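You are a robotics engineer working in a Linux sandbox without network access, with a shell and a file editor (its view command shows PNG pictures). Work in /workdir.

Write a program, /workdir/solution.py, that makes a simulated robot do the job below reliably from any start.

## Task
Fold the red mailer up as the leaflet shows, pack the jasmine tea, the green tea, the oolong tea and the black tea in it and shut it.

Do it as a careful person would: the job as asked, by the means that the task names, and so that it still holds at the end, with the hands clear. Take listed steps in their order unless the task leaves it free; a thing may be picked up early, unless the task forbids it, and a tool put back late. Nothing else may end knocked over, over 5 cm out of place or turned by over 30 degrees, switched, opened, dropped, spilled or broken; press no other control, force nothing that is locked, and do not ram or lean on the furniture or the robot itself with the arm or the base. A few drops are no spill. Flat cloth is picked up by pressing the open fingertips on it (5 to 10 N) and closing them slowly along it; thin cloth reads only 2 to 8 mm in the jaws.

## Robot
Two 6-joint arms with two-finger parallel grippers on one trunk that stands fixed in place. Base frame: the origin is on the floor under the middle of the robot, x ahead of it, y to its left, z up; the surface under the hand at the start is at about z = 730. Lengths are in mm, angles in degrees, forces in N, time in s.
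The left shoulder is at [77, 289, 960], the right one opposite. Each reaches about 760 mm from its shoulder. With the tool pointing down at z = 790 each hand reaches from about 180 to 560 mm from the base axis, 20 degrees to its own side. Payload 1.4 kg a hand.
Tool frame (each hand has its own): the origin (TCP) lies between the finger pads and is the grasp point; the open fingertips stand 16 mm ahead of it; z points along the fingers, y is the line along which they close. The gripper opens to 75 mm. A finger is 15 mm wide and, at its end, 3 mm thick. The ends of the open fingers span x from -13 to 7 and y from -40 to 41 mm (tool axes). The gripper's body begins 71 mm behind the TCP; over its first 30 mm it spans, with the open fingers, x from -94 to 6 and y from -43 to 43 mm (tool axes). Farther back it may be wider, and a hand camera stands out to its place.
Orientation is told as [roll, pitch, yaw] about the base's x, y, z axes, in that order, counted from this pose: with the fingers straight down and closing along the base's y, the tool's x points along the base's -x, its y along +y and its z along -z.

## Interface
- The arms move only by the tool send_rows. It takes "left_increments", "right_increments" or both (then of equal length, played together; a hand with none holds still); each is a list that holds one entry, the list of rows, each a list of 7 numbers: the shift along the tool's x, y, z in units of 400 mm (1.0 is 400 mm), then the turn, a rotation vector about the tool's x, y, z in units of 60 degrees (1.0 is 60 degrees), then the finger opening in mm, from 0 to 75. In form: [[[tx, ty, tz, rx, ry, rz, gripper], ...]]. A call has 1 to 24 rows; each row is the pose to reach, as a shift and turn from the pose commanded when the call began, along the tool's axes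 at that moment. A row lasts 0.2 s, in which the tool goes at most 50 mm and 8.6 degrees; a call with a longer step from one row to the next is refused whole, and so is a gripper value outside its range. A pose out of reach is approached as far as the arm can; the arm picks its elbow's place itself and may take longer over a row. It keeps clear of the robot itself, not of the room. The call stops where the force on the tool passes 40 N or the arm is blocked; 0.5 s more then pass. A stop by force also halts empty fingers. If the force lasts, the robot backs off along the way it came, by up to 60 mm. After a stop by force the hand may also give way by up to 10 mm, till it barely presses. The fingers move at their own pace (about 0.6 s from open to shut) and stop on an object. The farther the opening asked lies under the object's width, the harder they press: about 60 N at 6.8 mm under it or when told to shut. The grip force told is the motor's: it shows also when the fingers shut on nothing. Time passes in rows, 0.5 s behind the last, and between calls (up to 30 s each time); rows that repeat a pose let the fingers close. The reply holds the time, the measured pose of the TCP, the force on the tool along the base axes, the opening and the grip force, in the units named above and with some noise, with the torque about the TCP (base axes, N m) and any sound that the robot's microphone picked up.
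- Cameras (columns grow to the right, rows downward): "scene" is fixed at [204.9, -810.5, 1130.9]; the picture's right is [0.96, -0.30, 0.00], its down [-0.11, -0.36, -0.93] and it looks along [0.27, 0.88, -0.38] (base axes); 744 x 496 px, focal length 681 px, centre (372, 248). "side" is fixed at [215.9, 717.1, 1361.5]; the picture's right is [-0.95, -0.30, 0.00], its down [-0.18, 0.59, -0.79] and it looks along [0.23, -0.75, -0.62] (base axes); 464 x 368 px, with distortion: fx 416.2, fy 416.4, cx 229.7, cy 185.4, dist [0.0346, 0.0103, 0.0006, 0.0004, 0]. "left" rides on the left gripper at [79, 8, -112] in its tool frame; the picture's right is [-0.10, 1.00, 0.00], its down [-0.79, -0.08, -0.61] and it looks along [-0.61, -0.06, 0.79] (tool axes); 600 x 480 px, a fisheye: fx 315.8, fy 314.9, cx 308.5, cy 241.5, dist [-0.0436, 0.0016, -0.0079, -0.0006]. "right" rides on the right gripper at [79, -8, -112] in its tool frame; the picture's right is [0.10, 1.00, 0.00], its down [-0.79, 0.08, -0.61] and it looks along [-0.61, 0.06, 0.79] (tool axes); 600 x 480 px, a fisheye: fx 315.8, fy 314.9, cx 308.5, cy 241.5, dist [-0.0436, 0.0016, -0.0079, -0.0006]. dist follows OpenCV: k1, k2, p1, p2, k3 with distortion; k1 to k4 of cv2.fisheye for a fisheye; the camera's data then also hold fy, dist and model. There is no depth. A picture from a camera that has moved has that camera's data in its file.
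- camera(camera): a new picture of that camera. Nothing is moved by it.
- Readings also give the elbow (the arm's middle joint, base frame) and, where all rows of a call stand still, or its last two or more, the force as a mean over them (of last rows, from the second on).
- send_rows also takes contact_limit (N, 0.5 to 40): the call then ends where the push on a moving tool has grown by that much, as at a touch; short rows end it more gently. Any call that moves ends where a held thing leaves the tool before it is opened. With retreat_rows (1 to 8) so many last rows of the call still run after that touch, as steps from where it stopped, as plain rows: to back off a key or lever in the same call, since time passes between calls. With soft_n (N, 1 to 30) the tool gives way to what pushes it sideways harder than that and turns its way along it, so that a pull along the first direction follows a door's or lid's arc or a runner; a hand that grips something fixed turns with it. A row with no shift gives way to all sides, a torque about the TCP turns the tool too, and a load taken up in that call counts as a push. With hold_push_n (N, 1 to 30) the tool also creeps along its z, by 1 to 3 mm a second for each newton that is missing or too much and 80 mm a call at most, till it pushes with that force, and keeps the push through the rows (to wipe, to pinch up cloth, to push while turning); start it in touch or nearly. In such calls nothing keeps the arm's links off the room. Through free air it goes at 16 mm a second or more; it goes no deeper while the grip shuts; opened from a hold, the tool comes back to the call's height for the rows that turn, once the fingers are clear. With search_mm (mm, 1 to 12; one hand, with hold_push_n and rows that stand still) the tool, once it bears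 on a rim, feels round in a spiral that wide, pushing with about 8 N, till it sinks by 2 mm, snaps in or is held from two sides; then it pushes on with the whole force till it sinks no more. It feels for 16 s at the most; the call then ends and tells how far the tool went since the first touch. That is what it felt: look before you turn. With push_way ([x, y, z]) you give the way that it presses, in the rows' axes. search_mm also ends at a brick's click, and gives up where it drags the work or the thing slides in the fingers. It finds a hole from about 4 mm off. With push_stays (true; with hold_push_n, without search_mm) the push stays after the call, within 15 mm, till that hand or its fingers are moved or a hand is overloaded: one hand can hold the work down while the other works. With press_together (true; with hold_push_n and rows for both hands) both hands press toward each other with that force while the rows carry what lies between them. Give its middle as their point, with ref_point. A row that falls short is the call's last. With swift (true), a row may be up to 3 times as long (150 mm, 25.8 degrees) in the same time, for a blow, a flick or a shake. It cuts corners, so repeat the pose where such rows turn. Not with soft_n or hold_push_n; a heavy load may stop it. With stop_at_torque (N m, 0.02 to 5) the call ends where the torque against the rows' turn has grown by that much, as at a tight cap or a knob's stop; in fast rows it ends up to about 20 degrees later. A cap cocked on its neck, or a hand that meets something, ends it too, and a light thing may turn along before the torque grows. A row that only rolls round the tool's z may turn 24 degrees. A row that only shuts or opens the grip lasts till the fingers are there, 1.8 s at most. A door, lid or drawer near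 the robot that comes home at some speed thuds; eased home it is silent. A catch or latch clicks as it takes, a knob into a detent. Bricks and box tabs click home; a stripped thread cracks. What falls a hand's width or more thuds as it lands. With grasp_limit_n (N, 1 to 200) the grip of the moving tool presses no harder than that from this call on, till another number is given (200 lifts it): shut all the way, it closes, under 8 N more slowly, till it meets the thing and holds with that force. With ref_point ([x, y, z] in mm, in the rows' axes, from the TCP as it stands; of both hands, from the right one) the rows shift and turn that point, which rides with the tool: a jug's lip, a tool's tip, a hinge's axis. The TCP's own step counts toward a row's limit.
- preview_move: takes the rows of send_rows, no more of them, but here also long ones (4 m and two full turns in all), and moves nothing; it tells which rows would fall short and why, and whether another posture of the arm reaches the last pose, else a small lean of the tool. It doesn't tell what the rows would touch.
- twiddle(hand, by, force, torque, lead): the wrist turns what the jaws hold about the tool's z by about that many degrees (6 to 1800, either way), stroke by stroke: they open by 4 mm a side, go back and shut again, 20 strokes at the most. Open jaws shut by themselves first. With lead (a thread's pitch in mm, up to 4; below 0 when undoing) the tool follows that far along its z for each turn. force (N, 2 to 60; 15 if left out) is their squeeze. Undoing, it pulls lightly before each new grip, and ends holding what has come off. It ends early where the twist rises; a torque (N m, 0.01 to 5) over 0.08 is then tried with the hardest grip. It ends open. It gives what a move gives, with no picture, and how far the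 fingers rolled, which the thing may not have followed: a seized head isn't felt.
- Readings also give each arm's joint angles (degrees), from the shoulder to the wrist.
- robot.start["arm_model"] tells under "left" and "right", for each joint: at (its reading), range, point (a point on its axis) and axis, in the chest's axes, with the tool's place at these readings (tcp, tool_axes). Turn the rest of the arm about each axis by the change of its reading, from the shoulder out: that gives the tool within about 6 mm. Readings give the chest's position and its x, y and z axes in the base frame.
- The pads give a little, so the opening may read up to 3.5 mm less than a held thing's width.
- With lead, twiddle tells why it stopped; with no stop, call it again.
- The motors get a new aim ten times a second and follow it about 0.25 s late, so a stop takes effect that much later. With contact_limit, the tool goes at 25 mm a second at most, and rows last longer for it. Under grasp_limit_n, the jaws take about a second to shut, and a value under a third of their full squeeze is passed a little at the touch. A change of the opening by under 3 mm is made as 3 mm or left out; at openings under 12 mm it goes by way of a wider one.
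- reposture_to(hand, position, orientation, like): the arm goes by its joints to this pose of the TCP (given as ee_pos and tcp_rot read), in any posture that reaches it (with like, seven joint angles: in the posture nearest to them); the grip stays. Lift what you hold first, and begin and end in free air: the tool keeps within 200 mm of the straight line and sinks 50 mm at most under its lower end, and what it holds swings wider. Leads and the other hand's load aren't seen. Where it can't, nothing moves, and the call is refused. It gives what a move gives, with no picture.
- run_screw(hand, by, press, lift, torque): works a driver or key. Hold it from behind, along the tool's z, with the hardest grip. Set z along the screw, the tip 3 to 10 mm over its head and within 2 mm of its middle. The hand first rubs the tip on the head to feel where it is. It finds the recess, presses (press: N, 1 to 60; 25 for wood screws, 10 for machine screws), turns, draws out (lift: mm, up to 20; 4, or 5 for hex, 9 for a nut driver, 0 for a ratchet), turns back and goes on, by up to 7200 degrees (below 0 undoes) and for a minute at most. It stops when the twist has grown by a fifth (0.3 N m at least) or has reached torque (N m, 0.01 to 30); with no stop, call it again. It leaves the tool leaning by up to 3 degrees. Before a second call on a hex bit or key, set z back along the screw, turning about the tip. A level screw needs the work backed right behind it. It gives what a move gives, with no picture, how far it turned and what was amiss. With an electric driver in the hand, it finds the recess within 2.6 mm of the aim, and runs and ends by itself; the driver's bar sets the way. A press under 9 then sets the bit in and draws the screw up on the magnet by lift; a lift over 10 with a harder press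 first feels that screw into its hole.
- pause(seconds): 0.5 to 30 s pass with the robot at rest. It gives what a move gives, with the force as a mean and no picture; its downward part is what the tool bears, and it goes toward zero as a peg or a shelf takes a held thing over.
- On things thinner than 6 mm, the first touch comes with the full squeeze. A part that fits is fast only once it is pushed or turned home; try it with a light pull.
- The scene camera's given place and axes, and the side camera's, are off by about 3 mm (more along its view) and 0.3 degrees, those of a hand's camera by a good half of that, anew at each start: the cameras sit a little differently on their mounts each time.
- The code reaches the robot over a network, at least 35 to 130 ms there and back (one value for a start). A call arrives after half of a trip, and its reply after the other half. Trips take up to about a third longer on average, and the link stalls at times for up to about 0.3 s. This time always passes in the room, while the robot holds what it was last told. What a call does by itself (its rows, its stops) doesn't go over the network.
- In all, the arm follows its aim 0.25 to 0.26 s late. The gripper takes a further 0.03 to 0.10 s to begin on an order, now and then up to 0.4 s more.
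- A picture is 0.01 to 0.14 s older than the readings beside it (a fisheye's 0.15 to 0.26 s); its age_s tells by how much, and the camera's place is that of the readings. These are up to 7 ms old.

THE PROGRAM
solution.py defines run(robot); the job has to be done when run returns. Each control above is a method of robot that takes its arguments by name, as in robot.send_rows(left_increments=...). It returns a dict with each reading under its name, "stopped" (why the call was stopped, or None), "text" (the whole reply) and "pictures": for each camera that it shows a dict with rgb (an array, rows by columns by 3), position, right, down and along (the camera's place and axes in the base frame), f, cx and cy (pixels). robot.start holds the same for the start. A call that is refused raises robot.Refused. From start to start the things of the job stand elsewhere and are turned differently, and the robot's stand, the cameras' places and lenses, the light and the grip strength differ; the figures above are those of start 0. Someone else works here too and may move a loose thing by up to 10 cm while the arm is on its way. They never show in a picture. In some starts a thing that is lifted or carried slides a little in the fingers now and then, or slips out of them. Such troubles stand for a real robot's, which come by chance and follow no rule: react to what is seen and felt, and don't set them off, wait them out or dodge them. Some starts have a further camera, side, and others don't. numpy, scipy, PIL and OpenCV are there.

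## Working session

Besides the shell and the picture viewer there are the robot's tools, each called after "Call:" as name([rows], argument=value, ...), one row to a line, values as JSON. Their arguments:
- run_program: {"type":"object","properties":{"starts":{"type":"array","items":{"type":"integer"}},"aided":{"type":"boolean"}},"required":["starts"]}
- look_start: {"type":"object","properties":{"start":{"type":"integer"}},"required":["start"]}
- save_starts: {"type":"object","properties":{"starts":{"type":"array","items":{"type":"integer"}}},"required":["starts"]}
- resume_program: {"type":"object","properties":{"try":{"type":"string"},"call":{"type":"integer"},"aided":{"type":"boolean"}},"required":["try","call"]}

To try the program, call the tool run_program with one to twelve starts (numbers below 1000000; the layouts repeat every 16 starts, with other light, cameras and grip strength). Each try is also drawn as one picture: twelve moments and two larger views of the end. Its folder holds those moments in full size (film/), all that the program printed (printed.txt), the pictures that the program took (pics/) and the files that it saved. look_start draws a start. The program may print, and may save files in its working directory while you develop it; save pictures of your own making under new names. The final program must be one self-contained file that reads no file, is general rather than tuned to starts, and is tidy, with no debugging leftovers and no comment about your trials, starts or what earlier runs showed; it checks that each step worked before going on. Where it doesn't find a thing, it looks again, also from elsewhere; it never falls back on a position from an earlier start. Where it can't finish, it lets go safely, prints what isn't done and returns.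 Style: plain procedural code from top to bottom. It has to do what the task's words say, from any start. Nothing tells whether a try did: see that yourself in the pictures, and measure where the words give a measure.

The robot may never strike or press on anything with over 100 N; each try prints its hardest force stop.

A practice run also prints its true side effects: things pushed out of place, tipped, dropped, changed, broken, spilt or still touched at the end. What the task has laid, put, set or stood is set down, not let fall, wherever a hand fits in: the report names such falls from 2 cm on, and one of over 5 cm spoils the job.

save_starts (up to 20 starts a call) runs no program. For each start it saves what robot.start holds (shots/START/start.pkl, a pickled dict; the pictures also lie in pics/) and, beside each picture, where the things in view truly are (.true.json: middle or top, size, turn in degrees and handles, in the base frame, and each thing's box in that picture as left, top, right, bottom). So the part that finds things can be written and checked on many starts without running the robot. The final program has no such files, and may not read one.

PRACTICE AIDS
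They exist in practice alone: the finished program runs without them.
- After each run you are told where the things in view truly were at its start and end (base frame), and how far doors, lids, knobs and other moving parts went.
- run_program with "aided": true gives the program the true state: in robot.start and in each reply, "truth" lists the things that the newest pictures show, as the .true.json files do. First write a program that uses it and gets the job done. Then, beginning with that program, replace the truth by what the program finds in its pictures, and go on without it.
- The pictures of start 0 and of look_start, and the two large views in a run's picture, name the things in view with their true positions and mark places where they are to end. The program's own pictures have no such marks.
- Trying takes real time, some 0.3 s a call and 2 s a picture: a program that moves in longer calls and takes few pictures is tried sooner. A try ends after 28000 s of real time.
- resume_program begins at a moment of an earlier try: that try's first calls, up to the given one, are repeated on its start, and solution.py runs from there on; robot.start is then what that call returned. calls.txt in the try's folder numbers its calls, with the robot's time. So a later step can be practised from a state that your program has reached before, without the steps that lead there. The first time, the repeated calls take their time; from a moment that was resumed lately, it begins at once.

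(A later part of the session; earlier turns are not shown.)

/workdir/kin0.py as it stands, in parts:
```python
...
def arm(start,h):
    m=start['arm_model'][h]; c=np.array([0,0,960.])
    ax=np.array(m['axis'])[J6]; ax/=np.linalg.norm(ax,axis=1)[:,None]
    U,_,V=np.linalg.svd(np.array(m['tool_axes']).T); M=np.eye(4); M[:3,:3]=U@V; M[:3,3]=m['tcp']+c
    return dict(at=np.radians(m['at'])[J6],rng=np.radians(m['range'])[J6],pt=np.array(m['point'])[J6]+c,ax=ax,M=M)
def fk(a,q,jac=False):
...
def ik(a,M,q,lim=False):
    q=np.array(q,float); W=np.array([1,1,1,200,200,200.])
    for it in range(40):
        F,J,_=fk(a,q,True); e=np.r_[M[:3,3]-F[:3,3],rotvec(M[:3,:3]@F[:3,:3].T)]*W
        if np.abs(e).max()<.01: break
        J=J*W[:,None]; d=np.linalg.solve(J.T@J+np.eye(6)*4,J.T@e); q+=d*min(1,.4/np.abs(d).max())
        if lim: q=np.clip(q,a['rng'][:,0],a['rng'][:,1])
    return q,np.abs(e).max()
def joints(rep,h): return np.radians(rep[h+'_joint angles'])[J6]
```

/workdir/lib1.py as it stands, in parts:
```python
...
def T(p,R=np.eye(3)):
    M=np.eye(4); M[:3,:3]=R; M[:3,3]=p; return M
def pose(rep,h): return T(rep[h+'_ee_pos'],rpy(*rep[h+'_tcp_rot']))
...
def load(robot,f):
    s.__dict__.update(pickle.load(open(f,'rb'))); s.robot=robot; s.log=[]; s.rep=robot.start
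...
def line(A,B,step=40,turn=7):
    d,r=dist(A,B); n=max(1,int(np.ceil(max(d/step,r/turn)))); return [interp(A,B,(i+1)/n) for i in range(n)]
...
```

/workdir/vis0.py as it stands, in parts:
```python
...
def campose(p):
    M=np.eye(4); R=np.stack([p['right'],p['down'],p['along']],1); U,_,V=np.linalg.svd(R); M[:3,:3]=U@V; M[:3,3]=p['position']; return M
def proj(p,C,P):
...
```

```bash
cd /workdir; ls; cat lib1.py; cat kin0.py
```

```text
__pycache__
kin0.py
lib0.py
lib1.py
pics
runs
shots
solution.py
start0
tmp
vis0.py
import numpy as np, pickle, time, cv2
from scipy.spatial.transform import Rotation as Rot
from kin0 import *
from vis0 import *
np.set_printoptions(precision=1,suppress=True,linewidth=200)
R0=np.diag([-1.,1,-1]); HANDS=('left','right'); inv=np.linalg.inv
def rpy(r,p,y): return Rot.from_euler('xyz',[r,p,y],degrees=True).as_matrix()@R0
def T(p,R=np.eye(3)):
    M=np.eye(4); M[:3,:3]=R; M[:3,3]=p; return M
def pose(rep,h): return T(rep[h+'_ee_pos'],rpy(*rep[h+'_tcp_rot']))
def angles(M): return Rot.from_matrix(M[:3,:3]@R0).as_euler('xyz',degrees=True)
def interp(A,B,t):
    r=Rot.from_matrix(A[:3,:3].T@B[:3,:3]).as_rotvec()
    return T(A[:3,3]+(B[:3,3]-A[:3,3])*t,A[:3,:3]@Rot.from_rotvec(r*t).as_matrix())
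def dist(A,B): return np.linalg.norm(A[:3,3]-B[:3,3]),np.degrees(Rot.from_matrix(A[:3,:3].T@B[:3,:3]).magnitude())
LAG=np.radians([.35,1.35,.9,.8,.75,.75]); KP=np.array([80,80,80,10,10,10.]); PLAY=np.radians([.22,0,0,0,.1,.2])
class S: pass
s=S()
def init(robot):
    s.robot=robot; s.rep=robot.start; s.log=[]; s.a={}; s.obs=[]; s.truth={}; s.n=0
    for h in HANDS:
        a=s.a[h]=arm(robot.start,h); a.update(cmd=pose(s.rep,h),gap=75,off=np.zeros(6),dir=np.zeros(6),F=np.zeros(3),play=np.zeros(6))
        a['q']=joints(s.rep,h); a['X']=inv(pose(s.rep,h))@campose(robot.start['pictures'][h])
    note(s.rep)
    for h in HANDS: s.a[h]['aim']=tool(h)
def save(name):
    pickle.dump({k:v for k,v in s.__dict__.items() if k not in('robot','log','rep')},open(name+'.pkl','wb')); print('CHECKPOINT',name,'call',s.n)
def load(robot,f):
    s.__dict__.update(pickle.load(open(f,'rb'))); s.robot=robot; s.log=[]; s.rep=robot.start
def call(name,**kw):
    r=getattr(s.robot,name)(**kw); s.n+=1
    for t in r.get('truth') or []: s.truth[t['name']]=t
    if name!='camera': note(r)
    return r
def note(r):
    s.rep=r
    for h in HANDS:
        a=s.a[h]; q=ik(a,pose(r,h),joints(r,h))[0]; a['play']=np.clip(a['play']-(q-a['q']),-PLAY,PLAY); a['q']=q
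    for l in r['text'].split('\n'):
        if not (l.startswith(('left_','right_','clock','chest')) or 'allow a turn' in l): print('  !',s.n,l)
def tool(h):
    a=s.a[h]; return fk(a,a['q']+a['off']+a['play'])
def sync(h,M):
    call('reposture_to',hand=h,position=M[:3,3].tolist(),orientation=angles(M).tolist()); a=s.a[h]; a['cmd']=M.copy(); a['aim']=tool(h)
def send(cmds,gaps,**kw):
    n=len(next(iter(cmds.values()))); rows={h:[] for h in cmds}; last={h:s.a[h]['cmd'] for h in cmds}
    for i in range(n):
        m=max(int(np.ceil(max(dist(last[h],cmds[h][i])[0]/48,dist(last[h],cmds[h][i])[1]/8.3,1e-6))) for h in cmds)
        for h in cmds:
            rows[h]+=[(interp(last[h],cmds[h][i],(k+1)/m),gaps[h][i]) for k in range(m)]; last[h]=cmds[h][i]
    n=len(rows[h])
    for i in range(0,n,24):
        args={}
        for h in cmds:
            out=[]
            for M,g in rows[h][i:i+24]:
                D=inv(s.a[h]['cmd'])@M
                out.append([*(D[:3,3]/400).tolist(),*(Rot.from_matrix(D[:3,:3]).as_rotvec(degrees=True)/60).tolist(),float(g)])
            args[h+'_increments']=[out]
        r=call('send_rows',**args,**kw)
        for h in cmds: s.a[h]['cmd'],s.a[h]['gap']=rows[h][i:i+24][-1]
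        if r['stopped'] or 'short by' in r['text']: raise RuntimeError('stopped')
def follow(paths,gaps={},forces={},hold=1,**kw):
    cmds={};G={}; n=max(len(p) for p in paths.values())
    for h,P in paths.items():
        a=s.a[h]; P=list(P)+[P[-1]]*(n-len(P)+hold); q=a['q']+a['off']+a['play']; ref=q.copy(); cmds[h]=[]
        F=np.array(forces.get(h,a['F']),float)
        F=np.array([a['F']+(F-a['F'])*min(1,(i+1)/n) for i in range(len(P))]) if F.ndim==1 else np.array(list(F)+[F[-1]]*(len(P)-len(F)))
        g=gaps.get(h,a['gap']); G[h]=[g]*len(P) if np.isscalar(g) else list(g)+[g[-1]]*(len(P)-len(g))
        if np.any(a['F']): ref=ik(a,a['aim'],q)[0]
        for M,f in zip(P,F):
            q,e=ik(a,M,q)
            if e>.5: raise RuntimeError(f'{h} no IK {M[:3,3]}')
            d=q-ref; mv=np.abs(d)>np.radians(.12); a['dir']=np.where(mv,np.sign(d),a['dir']); ref=np.where(mv,q,ref)
            qc=q-a['off']+a['dir']*(LAG+PLAY)+fk(a,q,True)[1][:3].T@f/1000/KP
            m=np.degrees(np.minimum(qc-a['rng'][:,0],a['rng'][:,1]-qc))
            if m.min()<1.5: raise RuntimeError(f'{h} joint limit {np.degrees(qc)} at {M[:3,3]}')
            cmds[h].append(fk(a,qc))
        a['aim']=P[-1]; a['F']=F[-1]
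    send(cmds,G,**kw)
def line(A,B,step=40,turn=7):
    d,r=dist(A,B); n=max(1,int(np.ceil(max(d/step,r/turn)))); return [interp(A,B,(i+1)/n) for i in range(n)]
def through(h,Ms,step=40,turn=7):
    out=[];A=s.a[h]['aim']
    for M in Ms: out+=line(A,M,step,turn); A=M
    return out
def go(h,*Ms,step=40,turn=7,gap=None,F=None,hold=1,**kw):
    follow({h:through(h,Ms,step,turn)},{} if gap is None else {h:gap},{} if F is None else {h:F},hold,**kw)
def settle(h,tol=1.,n=4):
    a=s.a[h]
    for k in range(n):
        M=tool(h)
        if np.linalg.norm((M-a['aim'])[:3]@[0,0,16,1])<tol and dist(M,a['aim'])[1]<1: break
        q=a['q']+a['off']+a['play']; d=ik(a,a['aim'],q)[0]-q; qc=ik(a,a['cmd'],a['q'])[0]; lag=qc-a['q']
        mv=np.abs(d)>np.radians(.06); sg=np.sign(d)
        new=np.where(sg*lag>LAG*.5,lag+d,d+sg*(LAG*.8+PLAY))
        a['dir']=np.where(mv,sg,a['dir'])
        send({h:[fk(a,a['q']+np.where(mv,new,lag*.7))]*2},{h:[a['gap']]*2})
def pic(c): return call('camera',camera=c)['pictures'][c]
def calibrate():
    "joint offsets of both arms and the blank's place from all sightings"
    def res(x):
        B=frame(x[12],x[13],x[14]); r=[x[:12]/np.radians(2)]
        for c,q,C in s.obs:
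            if c in HANDS:
                k=HANDS.index(c)*6; D=inv(fk(s.a[c],q+x[k:k+6]))@B@C@inv(s.a[c]['X']); w=(1,.006)
            else: D=inv(q)@B@C; w=(3,.005)
            r+=[D[:3,3]/w[0],rotvec(D[:3,:3])/w[1]]
        return np.concatenate(r)
    from scipy.optimize import least_squares
    o=least_squares(res,np.r_[s.a['left']['off'],s.a['right']['off'],s.B[:2,3],np.degrees(np.arctan2(s.B[1,0],s.B[0,0]))]); x=o.x
    s.a['left']['off']=x[:6]; s.a['right']['off']=x[6:12]; s.B=frame(*x[12:])
    print('calib',np.degrees(x[:12]),x[12:],'rms',np.sqrt(np.mean(o.fun**2)).round(2))
def sight(c,p=None):
    p=p or pic(c); C0=campose(p) if c not in HANDS else tool(c)@s.a[c]['X']
    C,r,n=fit_flat(p,inv(s.B)@C0)
    if c in HANDS: print('sight',c,round(r,2),n,'tip diff',(C@inv(s.a[c]['X'])-inv(s.B)@tool(c))[:3]@[0,0,16,1])
    s.obs.append((c,s.a[c]['q']+s.a[c]['play'] if c in HANDS else C0,C))
def rz(a): return rotm([0,0,1],np.radians(a))
def rx(a): return rotm([1,0,0],np.radians(a))
def ry(a): return rotm([0,1,0],np.radians(a))
def at(p,R,tip=(2,0,16)):
    "tool pose with its point tip at p of the mailer frame"
    R=R@R0; return s.B@T(np.array(p,float)-R@np.array(tip,float),R)
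def show(tag,h,tip=(2,0,16)):
    a=s.a[h]; M=inv(s.B)@tool(h); A=inv(s.B)@a['aim']; t=np.r_[tip,1]
    print(tag,h[0],'tip',M[:3]@t,'err',(M-A)[:3]@t,np.degrees(rotvec(M[:3,:3]@A[:3,:3].T)),'lag',np.degrees(ik(a,a['cmd'],a['q'])[0]-a['q']),'F',s.rep[h+'_wrist_force'],'g',s.rep[h+'_finger_gap'])
def state(tag=''):
    m=s.truth.get('red mailer',{})
    print(tag,'TRUTH',m.get('centre'),m.get('yaw'),m.get('tilt'),{''.join(w[0] for w in n.split()[2:])+('k' if 'tuck' in n else ''):t['now'] for n,t in s.truth.items() if abs(t.get('now',0))>.5})
def local(h):
    p=pic(h); C,r,n=fit_flat(p,inv(s.B)@tool(h)@s.a[h]['X'],rngs=(20,12,8,5,3,3)); M=s.B@C@inv(s.a[h]['X']); a=s.a[h]
    print('local',round(r,2),n,(inv(s.B)@(M-tool(h)))[:3]@[0,0,16,1])
    a['off']=ik(a,M,a['q'])[0]-a['q']-a['play']
def cs(a): return np.cos(np.radians(a)),np.sin(np.radians(a))
import numpy as np
from scipy.spatial.transform import Rotation as Rot
J6=[0,1,3,4,5,6]
def rotm(a,t):
    K=np.array([[0,-a[2],a[1]],[a[2],0,-a[0]],[-a[1],a[0],0]]); return np.eye(3)+np.sin(t)*K+(1-np.cos(t))*K@K
def rotvec(R):
    v=np.array([R[2,1]-R[1,2],R[0,2]-R[2,0],R[1,0]-R[0,1]])/2; s=np.linalg.norm(v); c=(np.trace(R)-1)/2
    if s<1e-9: return v
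    return v/s*np.arctan2(s,c)
def arm(start,h):
    m=start['arm_model'][h]; c=np.array([0,0,960.])
    ax=np.array(m['axis'])[J6]; ax/=np.linalg.norm(ax,axis=1)[:,None]
    U,_,V=np.linalg.svd(np.array(m['tool_axes']).T); M=np.eye(4); M[:3,:3]=U@V; M[:3,3]=m['tcp']+c
    return dict(at=np.radians(m['at'])[J6],rng=np.radians(m['range'])[J6],pt=np.array(m['point'])[J6]+c,ax=ax,M=M)
def fk(a,q,jac=False):
    R=np.eye(3); t=np.zeros(3); A=[];P=[]
    for i in range(6):
        A.append(R@a['ax'][i]); P.append(R@a['pt'][i]+t)
        r=rotm(a['ax'][i],q[i]-a['at'][i]); t=t+R@(a['pt'][i]-r@a['pt'][i]); R=R@r
    M=np.eye(4); M[:3,:3]=R@a['M'][:3,:3]; M[:3,3]=R@a['M'][:3,3]+t
    if not jac: return M
    A=np.array(A);P=np.array(P)
    return M,np.vstack([np.cross(A,M[:3,3]-P).T,A.T]),P
def ik(a,M,q,lim=False):
    q=np.array(q,float); W=np.array([1,1,1,200,200,200.])
    for it in range(40):
        F,J,_=fk(a,q,True); e=np.r_[M[:3,3]-F[:3,3],rotvec(M[:3,:3]@F[:3,:3].T)]*W
        if np.abs(e).max()<.01: break
        J=J*W[:,None]; d=np.linalg.solve(J.T@J+np.eye(6)*4,J.T@e); q+=d*min(1,.4/np.abs(d).max())
        if lim: q=np.clip(q,a['rng'][:,0],a['rng'][:,1])
    return q,np.abs(e).max()
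def joints(rep,h): return np.radians(rep[h+'_joint angles'])[J6]
```

```bash
cd /workdir; cat vis0.py; cat solution.py; cat tmp/mont.py; ls runs; ls shots/0 shots/0/pics
```

```text
import numpy as np, cv2, json
from scipy.spatial.transform import Rotation as Rot
def loadpic(f):
    p=json.load(open(f[:-4]+'.json')); p={k:(np.array(v) if isinstance(v,list) else v) for k,v in p.items()}
    p['rgb']=cv2.imread(f)[:,:,::-1].copy(); return p
def campose(p):
    M=np.eye(4); R=np.stack([p['right'],p['down'],p['along']],1); U,_,V=np.linalg.svd(R); M[:3,:3]=U@V; M[:3,3]=p['position']; return M
def proj(p,C,P):
    Q=(P-C[:3,3])@C[:3,:3]
    fy=p.get('fy',p['f'])
    if p.get('model')=='fisheye':
        r=np.hypot(Q[...,0],Q[...,1])+1e-9; t=np.arctan2(r,Q[...,2]); k=p['dist']; t2=t*t
        d=t*(1+t2*(k[0]+t2*(k[1]+t2*(k[2]+t2*k[3]))))/r
        x,y=Q[...,0]*d,Q[...,1]*d
    else:
        x,y=Q[...,0]/Q[...,2],Q[...,1]/Q[...,2]
        if 'dist' in p:
            k=p['dist']; r2=x*x+y*y; g=1+r2*(k[0]+r2*(k[1]+r2*k[4]))
            x,y=x*g+2*k[2]*x*y+k[3]*(r2+2*x*x),y*g+k[2]*(r2+2*y*y)+2*k[3]*x*y
    return np.stack([p['f']*x+p['cx'],fy*y+p['cy']],-1)
def frame(x,y,h,z=730):
    M=np.eye(4); M[:3,:3]=Rot.from_euler('z',h,degrees=True).as_matrix(); M[:3,3]=x,y,z; return M
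def rect(p,C,B,u=(-130,290),v=(-230,230),res=3,w=2):
    uu=np.arange(u[0],u[1],1/res); vv=np.arange(v[0],v[1],1/res)
    U,V=np.meshgrid(uu,vv,indexing='ij'); P=np.stack([U,V,0*U+w],-1)@B[:3,:3].T+B[:3,3]
    q=proj(p,C,P).astype(np.float32)
    return cv2.remap(p['rgb'],q[...,0],q[...,1],cv2.INTER_CUBIC)
HALF=[(-114.5,11),(-114.5,89),None,(-112.5,91),(-111,116),(-97,141.3),(-62,141.3),None,(-57,143),(-57,151),None,(-53.5,154),(-50.7,213.3),(-41,213.3),None,(-19,213.3),(19,213.3),None,(41,213.3),(50.7,213.3),(53.5,154),None,(57,151),(57,143),None,(62,141.3),(97,141.3),(111,116),(112,100),None,(122,97),(125,103),(135,114),(148,123.5),(163,132.5),(202.5,132.5),(218.5,84),None,(227,78.5),(258,78.5),(265,77),(272,72.5),(276,66),(277.5,58),(277.5,0)]
def outline(half=HALF,step=4):
    P=[];N=[]
    for sg in(1,-1):
        for a,b in zip(half,half[1:]):
            if a is None or b is None: continue
            a=np.array(a,float);b=np.array(b,float);L=np.linalg.norm(b-a);n=int(L/step)
            if L<4: continue
            d=(b-a)/L
            for t in (np.arange(n)+.5)/n:
                q=a+(b-a)*t; P.append([q[0],sg*q[1],2]); N.append([-d[1],sg*d[0],0])
    return np.array(P),np.array(N)
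def redness(p):
    im=p['rgb'].astype(np.float32)
    return im
def sample(im,q):
    q=q.astype(np.float32); return cv2.remap(im,q[...,0],q[...,1],cv2.INTER_LINEAR,borderValue=0)
def find_edges(p,C,P,N,rng):
    im=p['rgb'].astype(np.float32)
    q=proj(p,C,P); tq=proj(p,C,P+np.cross(N,[0,0,1.])*.5)-q; n=np.stack([tq[:,1],-tq[:,0]],1); n/=np.linalg.norm(n,axis=1)[:,None]
    n*=np.sign(((proj(p,C,P+N*.5)-q)*n).sum(1))[:,None]
    ts=np.arange(-rng-3,rng+3.01,.5)
    S=sample(im,q[:,None]+n[:,None]*ts[None,:,None])
    r=(S[...,0]-S[...,1])/(S[...,0]+S[...,1]+8)
    lin=S[...,1]
    a=r[:,:-12]; b=r[:,12:]; tc=ts[6:-6]
    g=r[:,4:-8]-r[:,8:-4]
    tab=(S[:,12:,0]-S[:,12:,2])/(S[:,12:,0]+S[:,12:,2]+8)
    ok=(a>.3)&(b<.25)&(tab>.1)
    sc=np.where(ok,g,0)*np.exp(-.5*(tc/rng)**2)
    k=sc.argmax(1); i=np.arange(len(P)); good=sc[i,k]>.05
    # half level crossing of green
    off=tc[k].copy()
    for j in np.where(good)[0]:
        seg=lin[j,k[j]:k[j]+13]; m=(seg[0]+seg[-1])/2; c=np.where((seg[:-1]<m)&(seg[1:]>=m))[0]
        if len(c)==0: good[j]=False; continue
        c=c[-1]; off[j]=ts[k[j]+c]+.5*(m-seg[c])/(seg[c+1]-seg[c])
    return q+n*off[:,None],n,good
def bump(C,x):
    D=np.eye(4); D[:3,:3]=Rot.from_rotvec(x[3:]).as_matrix(); D[:3,3]=x[:3]; return C@D
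def fit_flat(p,C,rngs=(30,20,12,8,5,3,3),P=None,N=None):
    "C camera in the mailer frame"
    if P is None: P,N=outline()
    C0=C.copy(); x=np.zeros(6); sig=np.array([8,8,8,.06,.06,.06])
    for rng in rngs:
        C=bump(C0,x)
        Pp=P.copy(); Pp[((C[:3,3]-P)*N).sum(1)>0,2]=0.3
        e,n,good=find_edges(p,C,Pp,N,rng)
        f=lambda x:((proj(p,bump(C0,x),Pp[good])-e[good])*n[good]).sum(1)
        for it in range(4):
            r=f(x); J=np.stack([(f(x+np.eye(6)[k]*sig[k]*1e-3)-r)/1e-3 for k in range(6)],1)
            w=1/(1+(r/(rng/4))**2)/max(rng/4,1)**2
            x=x-sig*np.linalg.solve(J.T@(J*w[:,None])+np.eye(6),J.T@(w*r)+x/sig)
    return bump(C0,x),np.median(abs(r)),good.sum()
import sys,os; sys.path.insert(0,'/workdir')
from lib1 import *
def run(robot):
    load(robot,'/workdir/runs/012_start0/c2.pkl')
    t=(2,-37.5,16); R=rx(45)
    arc=lambda a,r=52,R=R:at([-80,-89-r*cs(a)[0],r*cs(a)[1]+2],R,t)
    lo=2
    for a in (150,165,178):
        go('right',*[arc(b,42,R) for b in np.linspace(lo,a,12)],step=10,hold=2);show(a,'right',t); pic('right');state()
        if a==178: go('right',arc(a,42,R),F=[0,0,-5],hold=2);show(a,'right',t); pic('right');pic('scene');state()
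        lo=60
        go('right',*[arc(b,42,R) for b in np.linspace(a,lo,8)],step=10,hold=2,F=[0,0,0]); pic('right');state('released')
    go('right',arc(60,80),arc(110,80),arc(110,40,rx(0)),step=15)
    for a in (70,45,20):
        go('right',*[arc(b,40,rx(0)) for b in np.linspace(110,a,8)],step=10,hold=2); pic('right');state('back %d'%a)
        go('right',*[arc(b,40,rx(0)) for b in np.linspace(a,110,8)],step=10,hold=2); pic('right');state('released')
import sys,cv2,numpy as np
def mont(files,out,cols=2,w=None,crop=None,scale=1,gamma=None):
    ims=[]
    for f in files:
        im=cv2.imread(f) if isinstance(f,str) else f
        if crop: im=im[crop[1]:crop[3],crop[0]:crop[2]]
        if gamma: im=(255*(im/255.)**gamma).astype(np.uint8)
        if scale!=1: im=cv2.resize(im,None,fx=scale,fy=scale,interpolation=cv2.INTER_CUBIC if scale>1 else cv2.INTER_AREA)
        im=im.copy()
        if isinstance(f,str): cv2.putText(im,f.split('/')[-1][:-4],(3,14),0,.5,(0,255,255),1)
        ims.append(im)
    H=max(i.shape[0] for i in ims);W=max(i.shape[1] for i in ims)
    rows=(len(ims)+cols-1)//cols
    o=np.zeros((H*rows,W*cols,3),np.uint8)
    for k,i in enumerate(ims): o[k//cols*H:k//cols*H+i.shape[0],k%cols*W:k%cols*W+i.shape[1]]=i
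    cv2.imwrite(out,o)
if __name__=='__main__':
    import argparse
    a=argparse.ArgumentParser();a.add_argument('f',nargs='+');a.add_argument('-o',default='/workdir/tmp/m.png');a.add_argument('-c',type=int,default=2);a.add_argument('-s',type=float,default=1);a.add_argument('-k',type=int,nargs=4);a.add_argument('-g',type=float)
    a=a.parse_args();mont(a.f,a.o,a.c,crop=a.k,scale=a.s,gamma=a.g)
002_start7
003_start0
004_start0
005_start0
006_start0
007_start0
008_start0
009_start0
010_start0
011_start0
012_start0
013_start0
shots/0:
pics
start.pkl

shots/0/pics:
000_left.json
000_left.png
000_left.true.json
000_right.json
000_right.png
000_right.true.json
000_scene.json
000_scene.png
000_scene.true.json
000_side.json
000_side.png
000_side.true.json
```

View /workdir/start0/pics/000_scene.png

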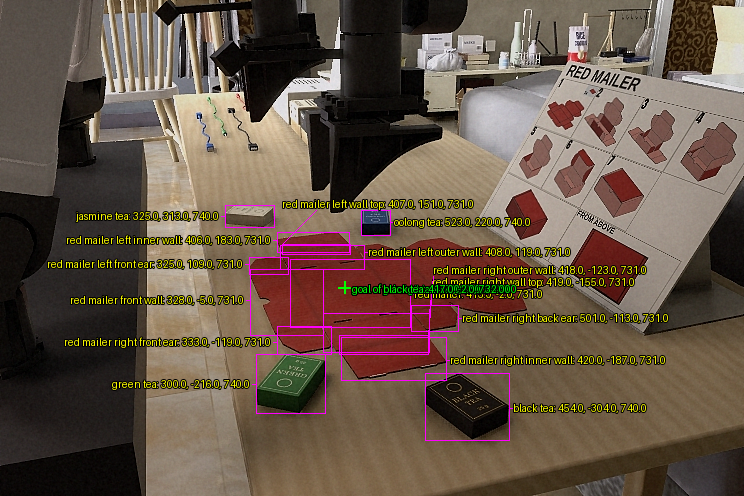

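```bash
cd /workdir; python3 tmp/mont.py shots/0/pics/000_left.png shots/0/pics/000_right.png shots/0/pics/000_side.png -c 3 -o tmp/m.png; ls runs/013_start0 runs/013_start0/pics runs/013_start0/film | head -80; cat shots/0/pics/000_scene.true.json | head -c 3000
```

```text
runs/013_start0:
calls.txt
film
film.png
pics
printed.txt
solution.py

runs/013_start0/film:
00_32s.png
01_38s.png
02_48s.png
03_53s.png
04_59s.png
05_64s.png
06_78s.png
07_79s.png
08_87s.png
09_92s.png
10_103s.png
11_103s.png

runs/013_start0/pics:
068_right.json
068_right.png
071_right.json
071_right.png
073_right.json
073_right.png
076_right.json
076_right.png
078_right.json
078_right.png
081_right.json
081_right.png
083_right.json
083_right.png
084_scene.json
084_scene.png
086_right.json
086_right.png
090_right.json
090_right.png
093_right.json
093_right.png
095_right.json
095_right.png
098_right.json
098_right.png
100_right.json
100_right.png
103_right.json
103_right.png
{"time_s": 0.0, "things": [{"name": "red mailer", "centre": [413.0, -2.0, 731.0], "size": [184.0, 112.0, 2.0], "yaw": -88.0, "tilt": 0, "foot_top_z": [730.0, 732.0], "box": [290, 259, 410, 327]}, {"name": "jasmine tea", "centre": [325.0, 313.0, 740.0], "size": [46.0, 70.0, 20.0], "yaw": -120.0, "tilt": 0, "foot_top_z": [730.0, 750.0], "box": [225, 205, 274, 227]}, {"name": "red mailer inside", "top": [417.0, -2.0, 732.0], "size": [142.0, 86.0], "yaw": -88.0}, {"name": "green tea", "centre": [300.0, -216.0, 740.0], "size": [46.0, 70.0, 20.0], "yaw": 145.0, "tilt": 0, "foot_top_z": [730.0, 750.0], "box": [256, 354, 325, 413]}, {"name": "oolong tea", "centre": [523.0, 220.0, 740.0], "size": [46.0, 70.0, 20.0], "yaw": 164.0, "tilt": 0, "foot_top_z": [730.0, 750.0], "box": [361, 210, 390, 235]}, {"name": "black tea", "centre": [454.0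, -304.0, 740.0], "size": [46.0, 70.0, 20.0], "yaw": 18.0, "tilt": 0, "foot_top_z": [730.0, 750.0], "box": [425, 373, 509, 440]}, {"name": "red mailer right inner wall", "centre": [420.0, -187.0, 731.0], "handles": [[421.0, -208.0, 731.0]], "moves": "turns", "axis": [-1.0, -0.04, 0.0], "pivot": [419.0, -158.0, 731.0], "now": 0.0, "shut_open": [90.0, 0.0], "box": [341, 337, 446, 380]}, {"name": "red mailer right front ear", "centre": [333.0, -119.0, 731.0], "handles": [[338.0, -138.0, 731.0]], "moves": "turns", "axis": [-1.0, -0.04, 0.0], "pivot": [330.0, -94.0, 731.0], "now": -0.0, "shut_open": [90.0, 0.0], "box": [277, 326, 331, 354]}, {"name": "red mailer right wall top", "centre": [419.0, -155.0, 731.0], "moves": "turns", "axis": [-1.0, -0.04, 0.0], "pivot": [419.0, -152.0, 731.0], "now": 0.0, "shut_open": [90.0, 0.0], "box": [339, 335, 428, 354]}, {"name": "red mailer right outer wall", "centre": [418.0, -123.0, 731.0], "moves": "turns", "axis": [-1.0, -0.04, 0.0], "pivot": [416.0, -94.0, 731.0], "now": -0.0, "shut_open": [90.0, 0.0], "box": [323, 313, 429, 352]}, {"name": "red mailer left front ear", "centre": [325.0, 109.0, 731.0], "handles": [[328.0, 128.0, 731.0]], "moves": "turns", "axis": [1.0, 0.04, 0.0], "pivot": [323.0, 84.0, 731.0], "now": -0.0, "shut_open": [90.0, 0.0], "box": [249, 257, 288, 274]}, {"name": "red mailer left outer wall", "centre": [408.0, 119.0, 731.0], "moves": "turns", "axis": [1.0, 0.04, 0.0], "pivot": [409.0, 90.0, 731.0], "now": -0.0, "shut_open": [90.0, 0.0], "box": [280, 245, 364, 269]}, {"name": "red mailer front wall", "centre": [328.0, -5.0, 731.0], "moves": "turns", "axis": [-0.04, 1.0, 0.0], "pivot": [357.0, -4.0, 731.0], "now": 0.0, "shut_open": [90.0, 0.0], "box": [250, 269, 323, 335]}, {"name": "red mailer left wall top", "centre":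 [407.0, 151.0, 731.0], "moves": "turns", "axis": [1.0, 0.04, 0.0], "pivot": [407.0, 148.0, 731.0], "now": 0.0, "shut_open": [90.0, 0.0], "box": [282, 244, 350, 254]}, {"name": "red mailer left inner wall", "centre": [406.0, 183.0, 731.0], "handles": [[405.0, 204.0, 731.0]], "moves": "turns", "axis": [1.0, 0.04, 0.0], "pivot": [407.0, 154.0, 731.0], 
```

View /workdir/tmp/m.png

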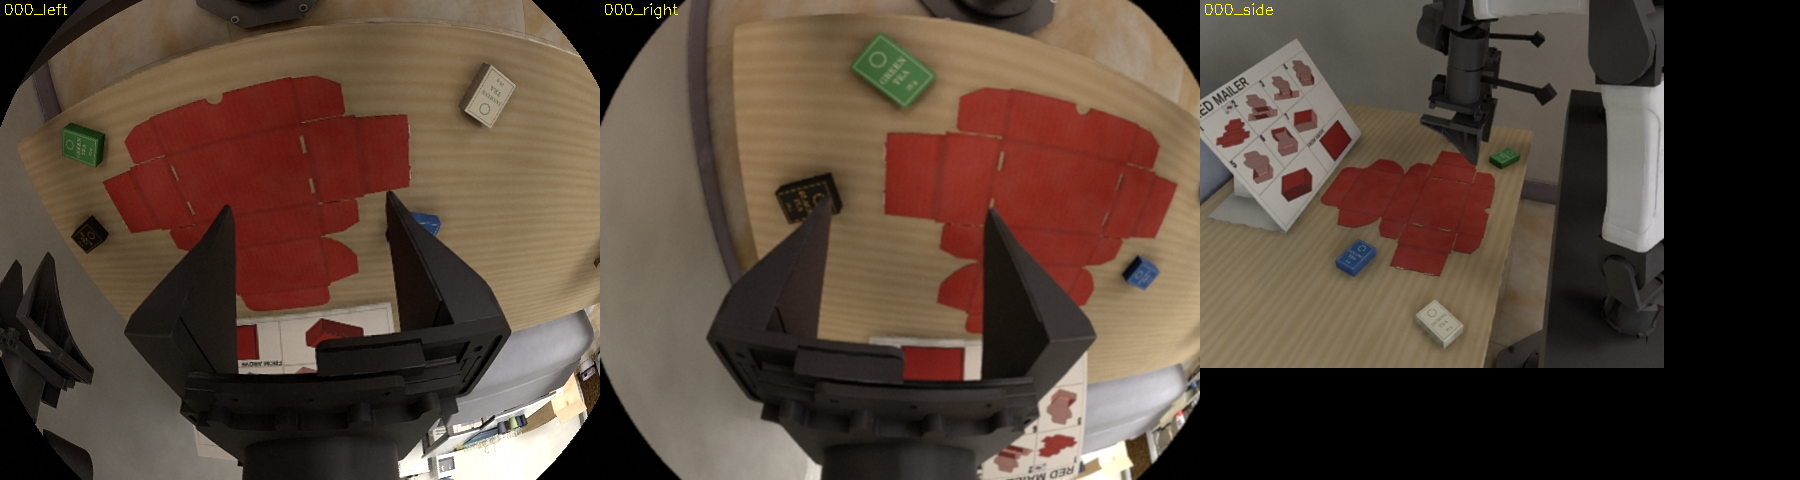

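```bash
cd /workdir; cat > tmp/ov.py <<'E'
import sys; sys.path.insert(0,'/workdir')
import pickle,numpy as np,cv2
from kin0 import *; from vis0 import *
from lib1 import pose
np.set_printoptions(precision=1,suppress=True)
st=pickle.load(open('shots/0/start.pkl','rb'))
for h in('left','right'):
    a=arm(st,h); q=ik(a,pose(st,h),joints(st,h))[0]; M,J,P=fk(a,q,True)
    print(h,np.degrees(q),'\n',P,'\n tool frame',(P-M[:3,3])@M[:3,:3],'\n axes',J[3:].T@M[:3,:3], np.degrees(a['rng']))
E
python3 tmp/ov.py; python3 tmp/mont.py runs/013_start0/pics/084_scene.png -s 1.6 -g .55 -c 1 -o tmp/m.png
```

```text
left [33.1 18.8 85.2 75.6 89.8 32.3] 
 [[  60.   300.   919.1]
 [  76.7  289.1  960. ]
 [ 148.1  242.6 1209.9]
 [ 359.5  105.1 1208.9]
 [ 393.1   83.3 1135.2]
 [ 360.1  104.5 1099.6]] 
 tool frame [[ 259.4  192.4   47.2]
 [ 242.4  181.5    6.4]
 [ 169.5  134.3 -242.9]
 [ -43.8   -0.3 -240.3]
 [ -77.4  -21.1 -166.3]
 [ -44.    -0.1 -131. ]] 
 axes [[ 0.   0.   1. ]
 [-0.5  0.8 -0. ]
 [-0.5  0.8 -0. ]
 [-0.5  0.8 -0. ]
 [-0.8 -0.5  0. ]
 [-0.  -0.  -1. ]] [[-148.  173.]
 [ -88.  118.]
 [   2.  175.]
 [ -88.   88.]
 [   2.  178.]
 [-118.  118.]]
right [18.4 17.1 94.1 68.5 89.2 17.9] 
 [[  60.  -300.   919.1]
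 [  79.  -293.7  960. ]
 [ 152.7 -269.2 1212.3]
 [ 390.1 -190.4 1179.5]
 [ 428.  -177.8 1105.8]
 [ 390.5 -189.7 1070.2]] 
 tool frame [[ 287.4 -109.8   18.5]
 [ 268.3 -103.   -22.3]
 [ 194.4  -75.2 -274.2]
 [ -43.7    1.  -240.2]
 [ -81.7   12.1 -166.3]
 [ -44.1   -0.1 -130.9]] 
 axes [[ 0.   0.  -1. ]
 [ 0.3  1.   0. ]
 [ 0.3  1.   0. ]
 [ 0.3  1.   0. ]
 [ 1.  -0.3 -0. ]
 [-0.   0.   1. ]] [[-148.  173.]
 [ -88.  118.]
 [   2.  175.]
 [ -88.   88.]
 [   2.  178.]
 [-118.  118.]]
```

View /workdir/tmp/m.png

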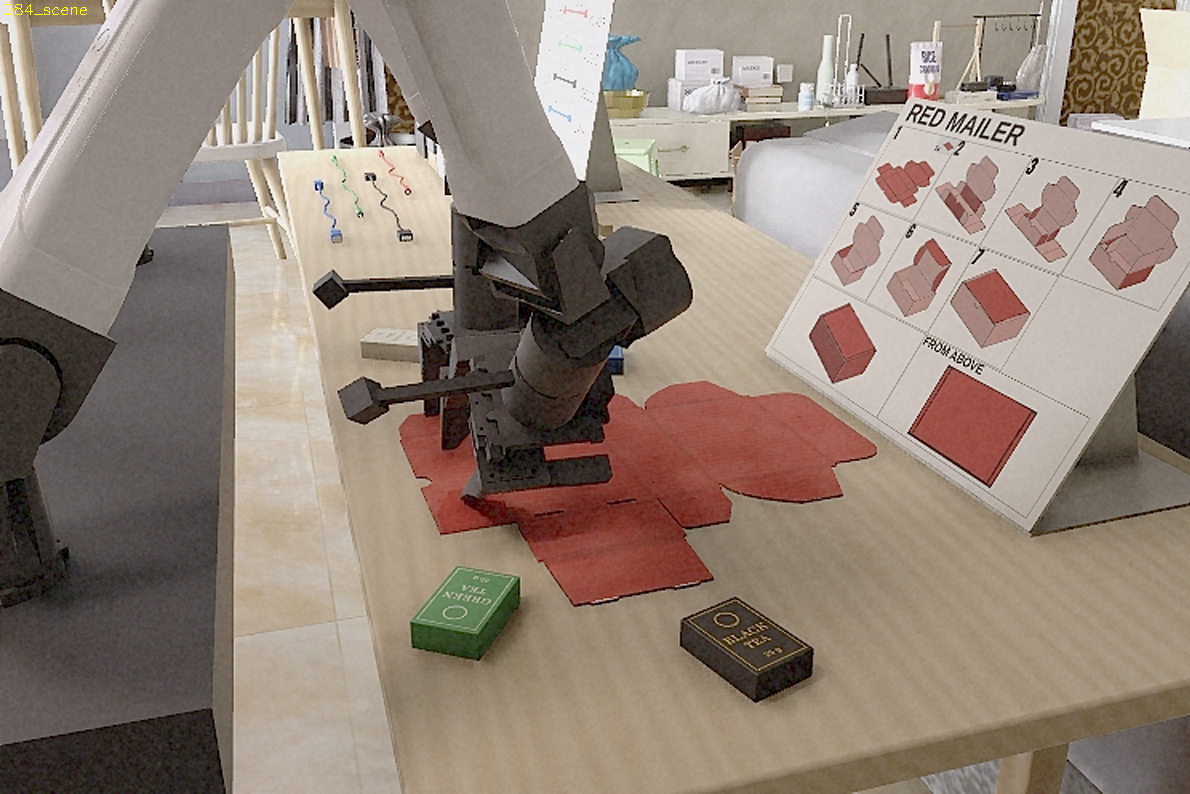

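```bash
cd /workdir; cat > tmp/fing.py <<'E'
import sys; sys.path.insert(0,'/workdir')
import pickle,numpy as np,cv2
from kin0 import *; from vis0 import *
from lib1 import pose,inv
st=pickle.load(open('shots/0/start.pkl','rb'))
h='left';p=st['pictures'][h]; X=inv(pose(st,h))@campose(p)
outs=[]
for y in(37.5,-37.5):
    xs=np.arange(-110,30,.25); zs=np.arange(-100,30,.25); Xg,Zg=np.meshgrid(xs,zs)
    q=proj(p,X,np.stack([Xg,0*Xg+y,Zg],-1)).astype(np.float32)
    im=cv2.remap(p['rgb'][:,:,::-1].copy(),q[...,0],q[...,1],cv2.INTER_CUBIC); im=(255*(im/255.)**.5).astype(np.uint8)
    for x in range(-100,30,20): cv2.line(im,((x+110)*4,0),((x+110)*4,520),(0,255,255),1); cv2.putText(im,str(x),((x+110)*4+2,12),0,.4,(0,255,255))
    for z in range(-80,30,20): cv2.line(im,(0,(z+100)*4),(560,(z+100)*4),(0,255,255),1); cv2.putText(im,str(z),(2,(z+100)*4-2),0,.4,(0,255,255))
    outs.append(im)
cv2.imwrite('tmp/m.png',np.hstack(outs))
E
python3 tmp/fing.py
```

```text
(no output)
```

View /workdir/tmp/m.png

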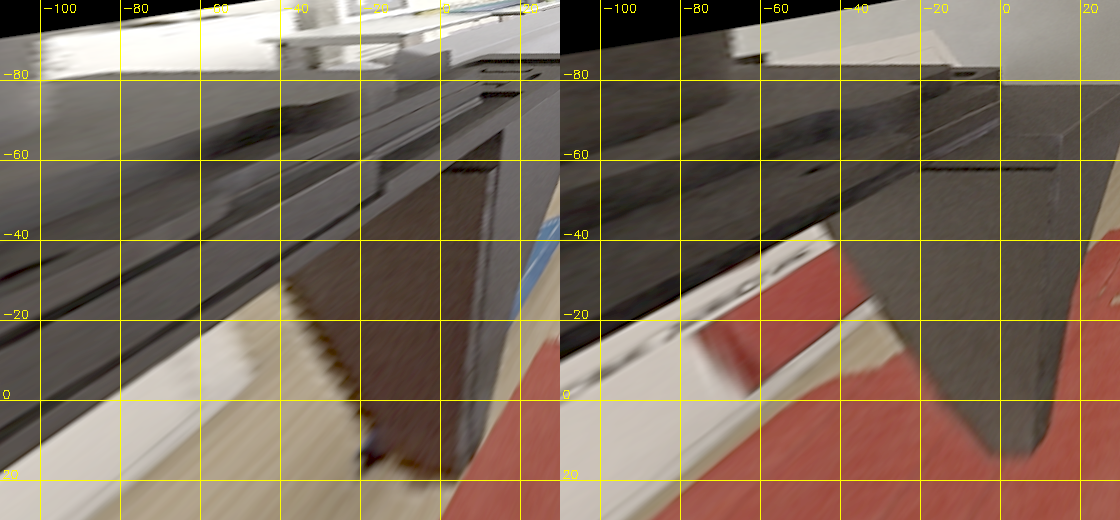

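```bash
cd /workdir; cat > tmp/fing.py <<'E'
import sys; sys.path.insert(0,'/workdir')
import pickle,numpy as np,cv2
from kin0 import *; from vis0 import *
from lib1 import pose,inv
outs=[]
for k,h,y in((0,'right',-40),(3,'right',-40)):
    st=pickle.load(open(f'shots/{k}/start.pkl','rb'))
    p=st['pictures']['scene']; X=inv(pose(st,h))@campose(p); print(X[:3,3])
    y=40*np.sign(X[1,3])
    if y>0: h='left';X=inv(pose(st,h))@campose(p)
    xs=np.arange(-130,120,.4); zs=np.arange(-190,40,.4); Xg,Zg=np.meshgrid(xs,zs)
    q=proj(p,X,np.stack([Xg,0*Xg+y,Zg],-1)).astype(np.float32)
    im=cv2.remap(p['rgb'][:,:,::-1].copy(),q[...,0],q[...,1],cv2.INTER_CUBIC); im=(255*(im/255.)**.5).astype(np.uint8)
    for x in range(-120,120,20): cv2.line(im,(int((x+130)*2.5),0),(int((x+130)*2.5),620),(0,255,255),1); cv2.putText(im,str(x),(int((x+130)*2.5)+2,12),0,.4,(0,0,255))
    for z in range(-180,40,20): cv2.line(im,(0,int((z+190)*2.5)),(660,int((z+190)*2.5)),(0,255,255),1); cv2.putText(im,str(z),(2,int((z+190)*2.5)-2),0,.4,(0,0,255))
    outs.append(im)
cv2.imwrite('tmp/m.png',np.hstack(outs))
E
python3 tmp/fing.py
```

```text
[ 146.9 -618.2 -201.3]
[ 254.1 1319.7 -401.5]
```

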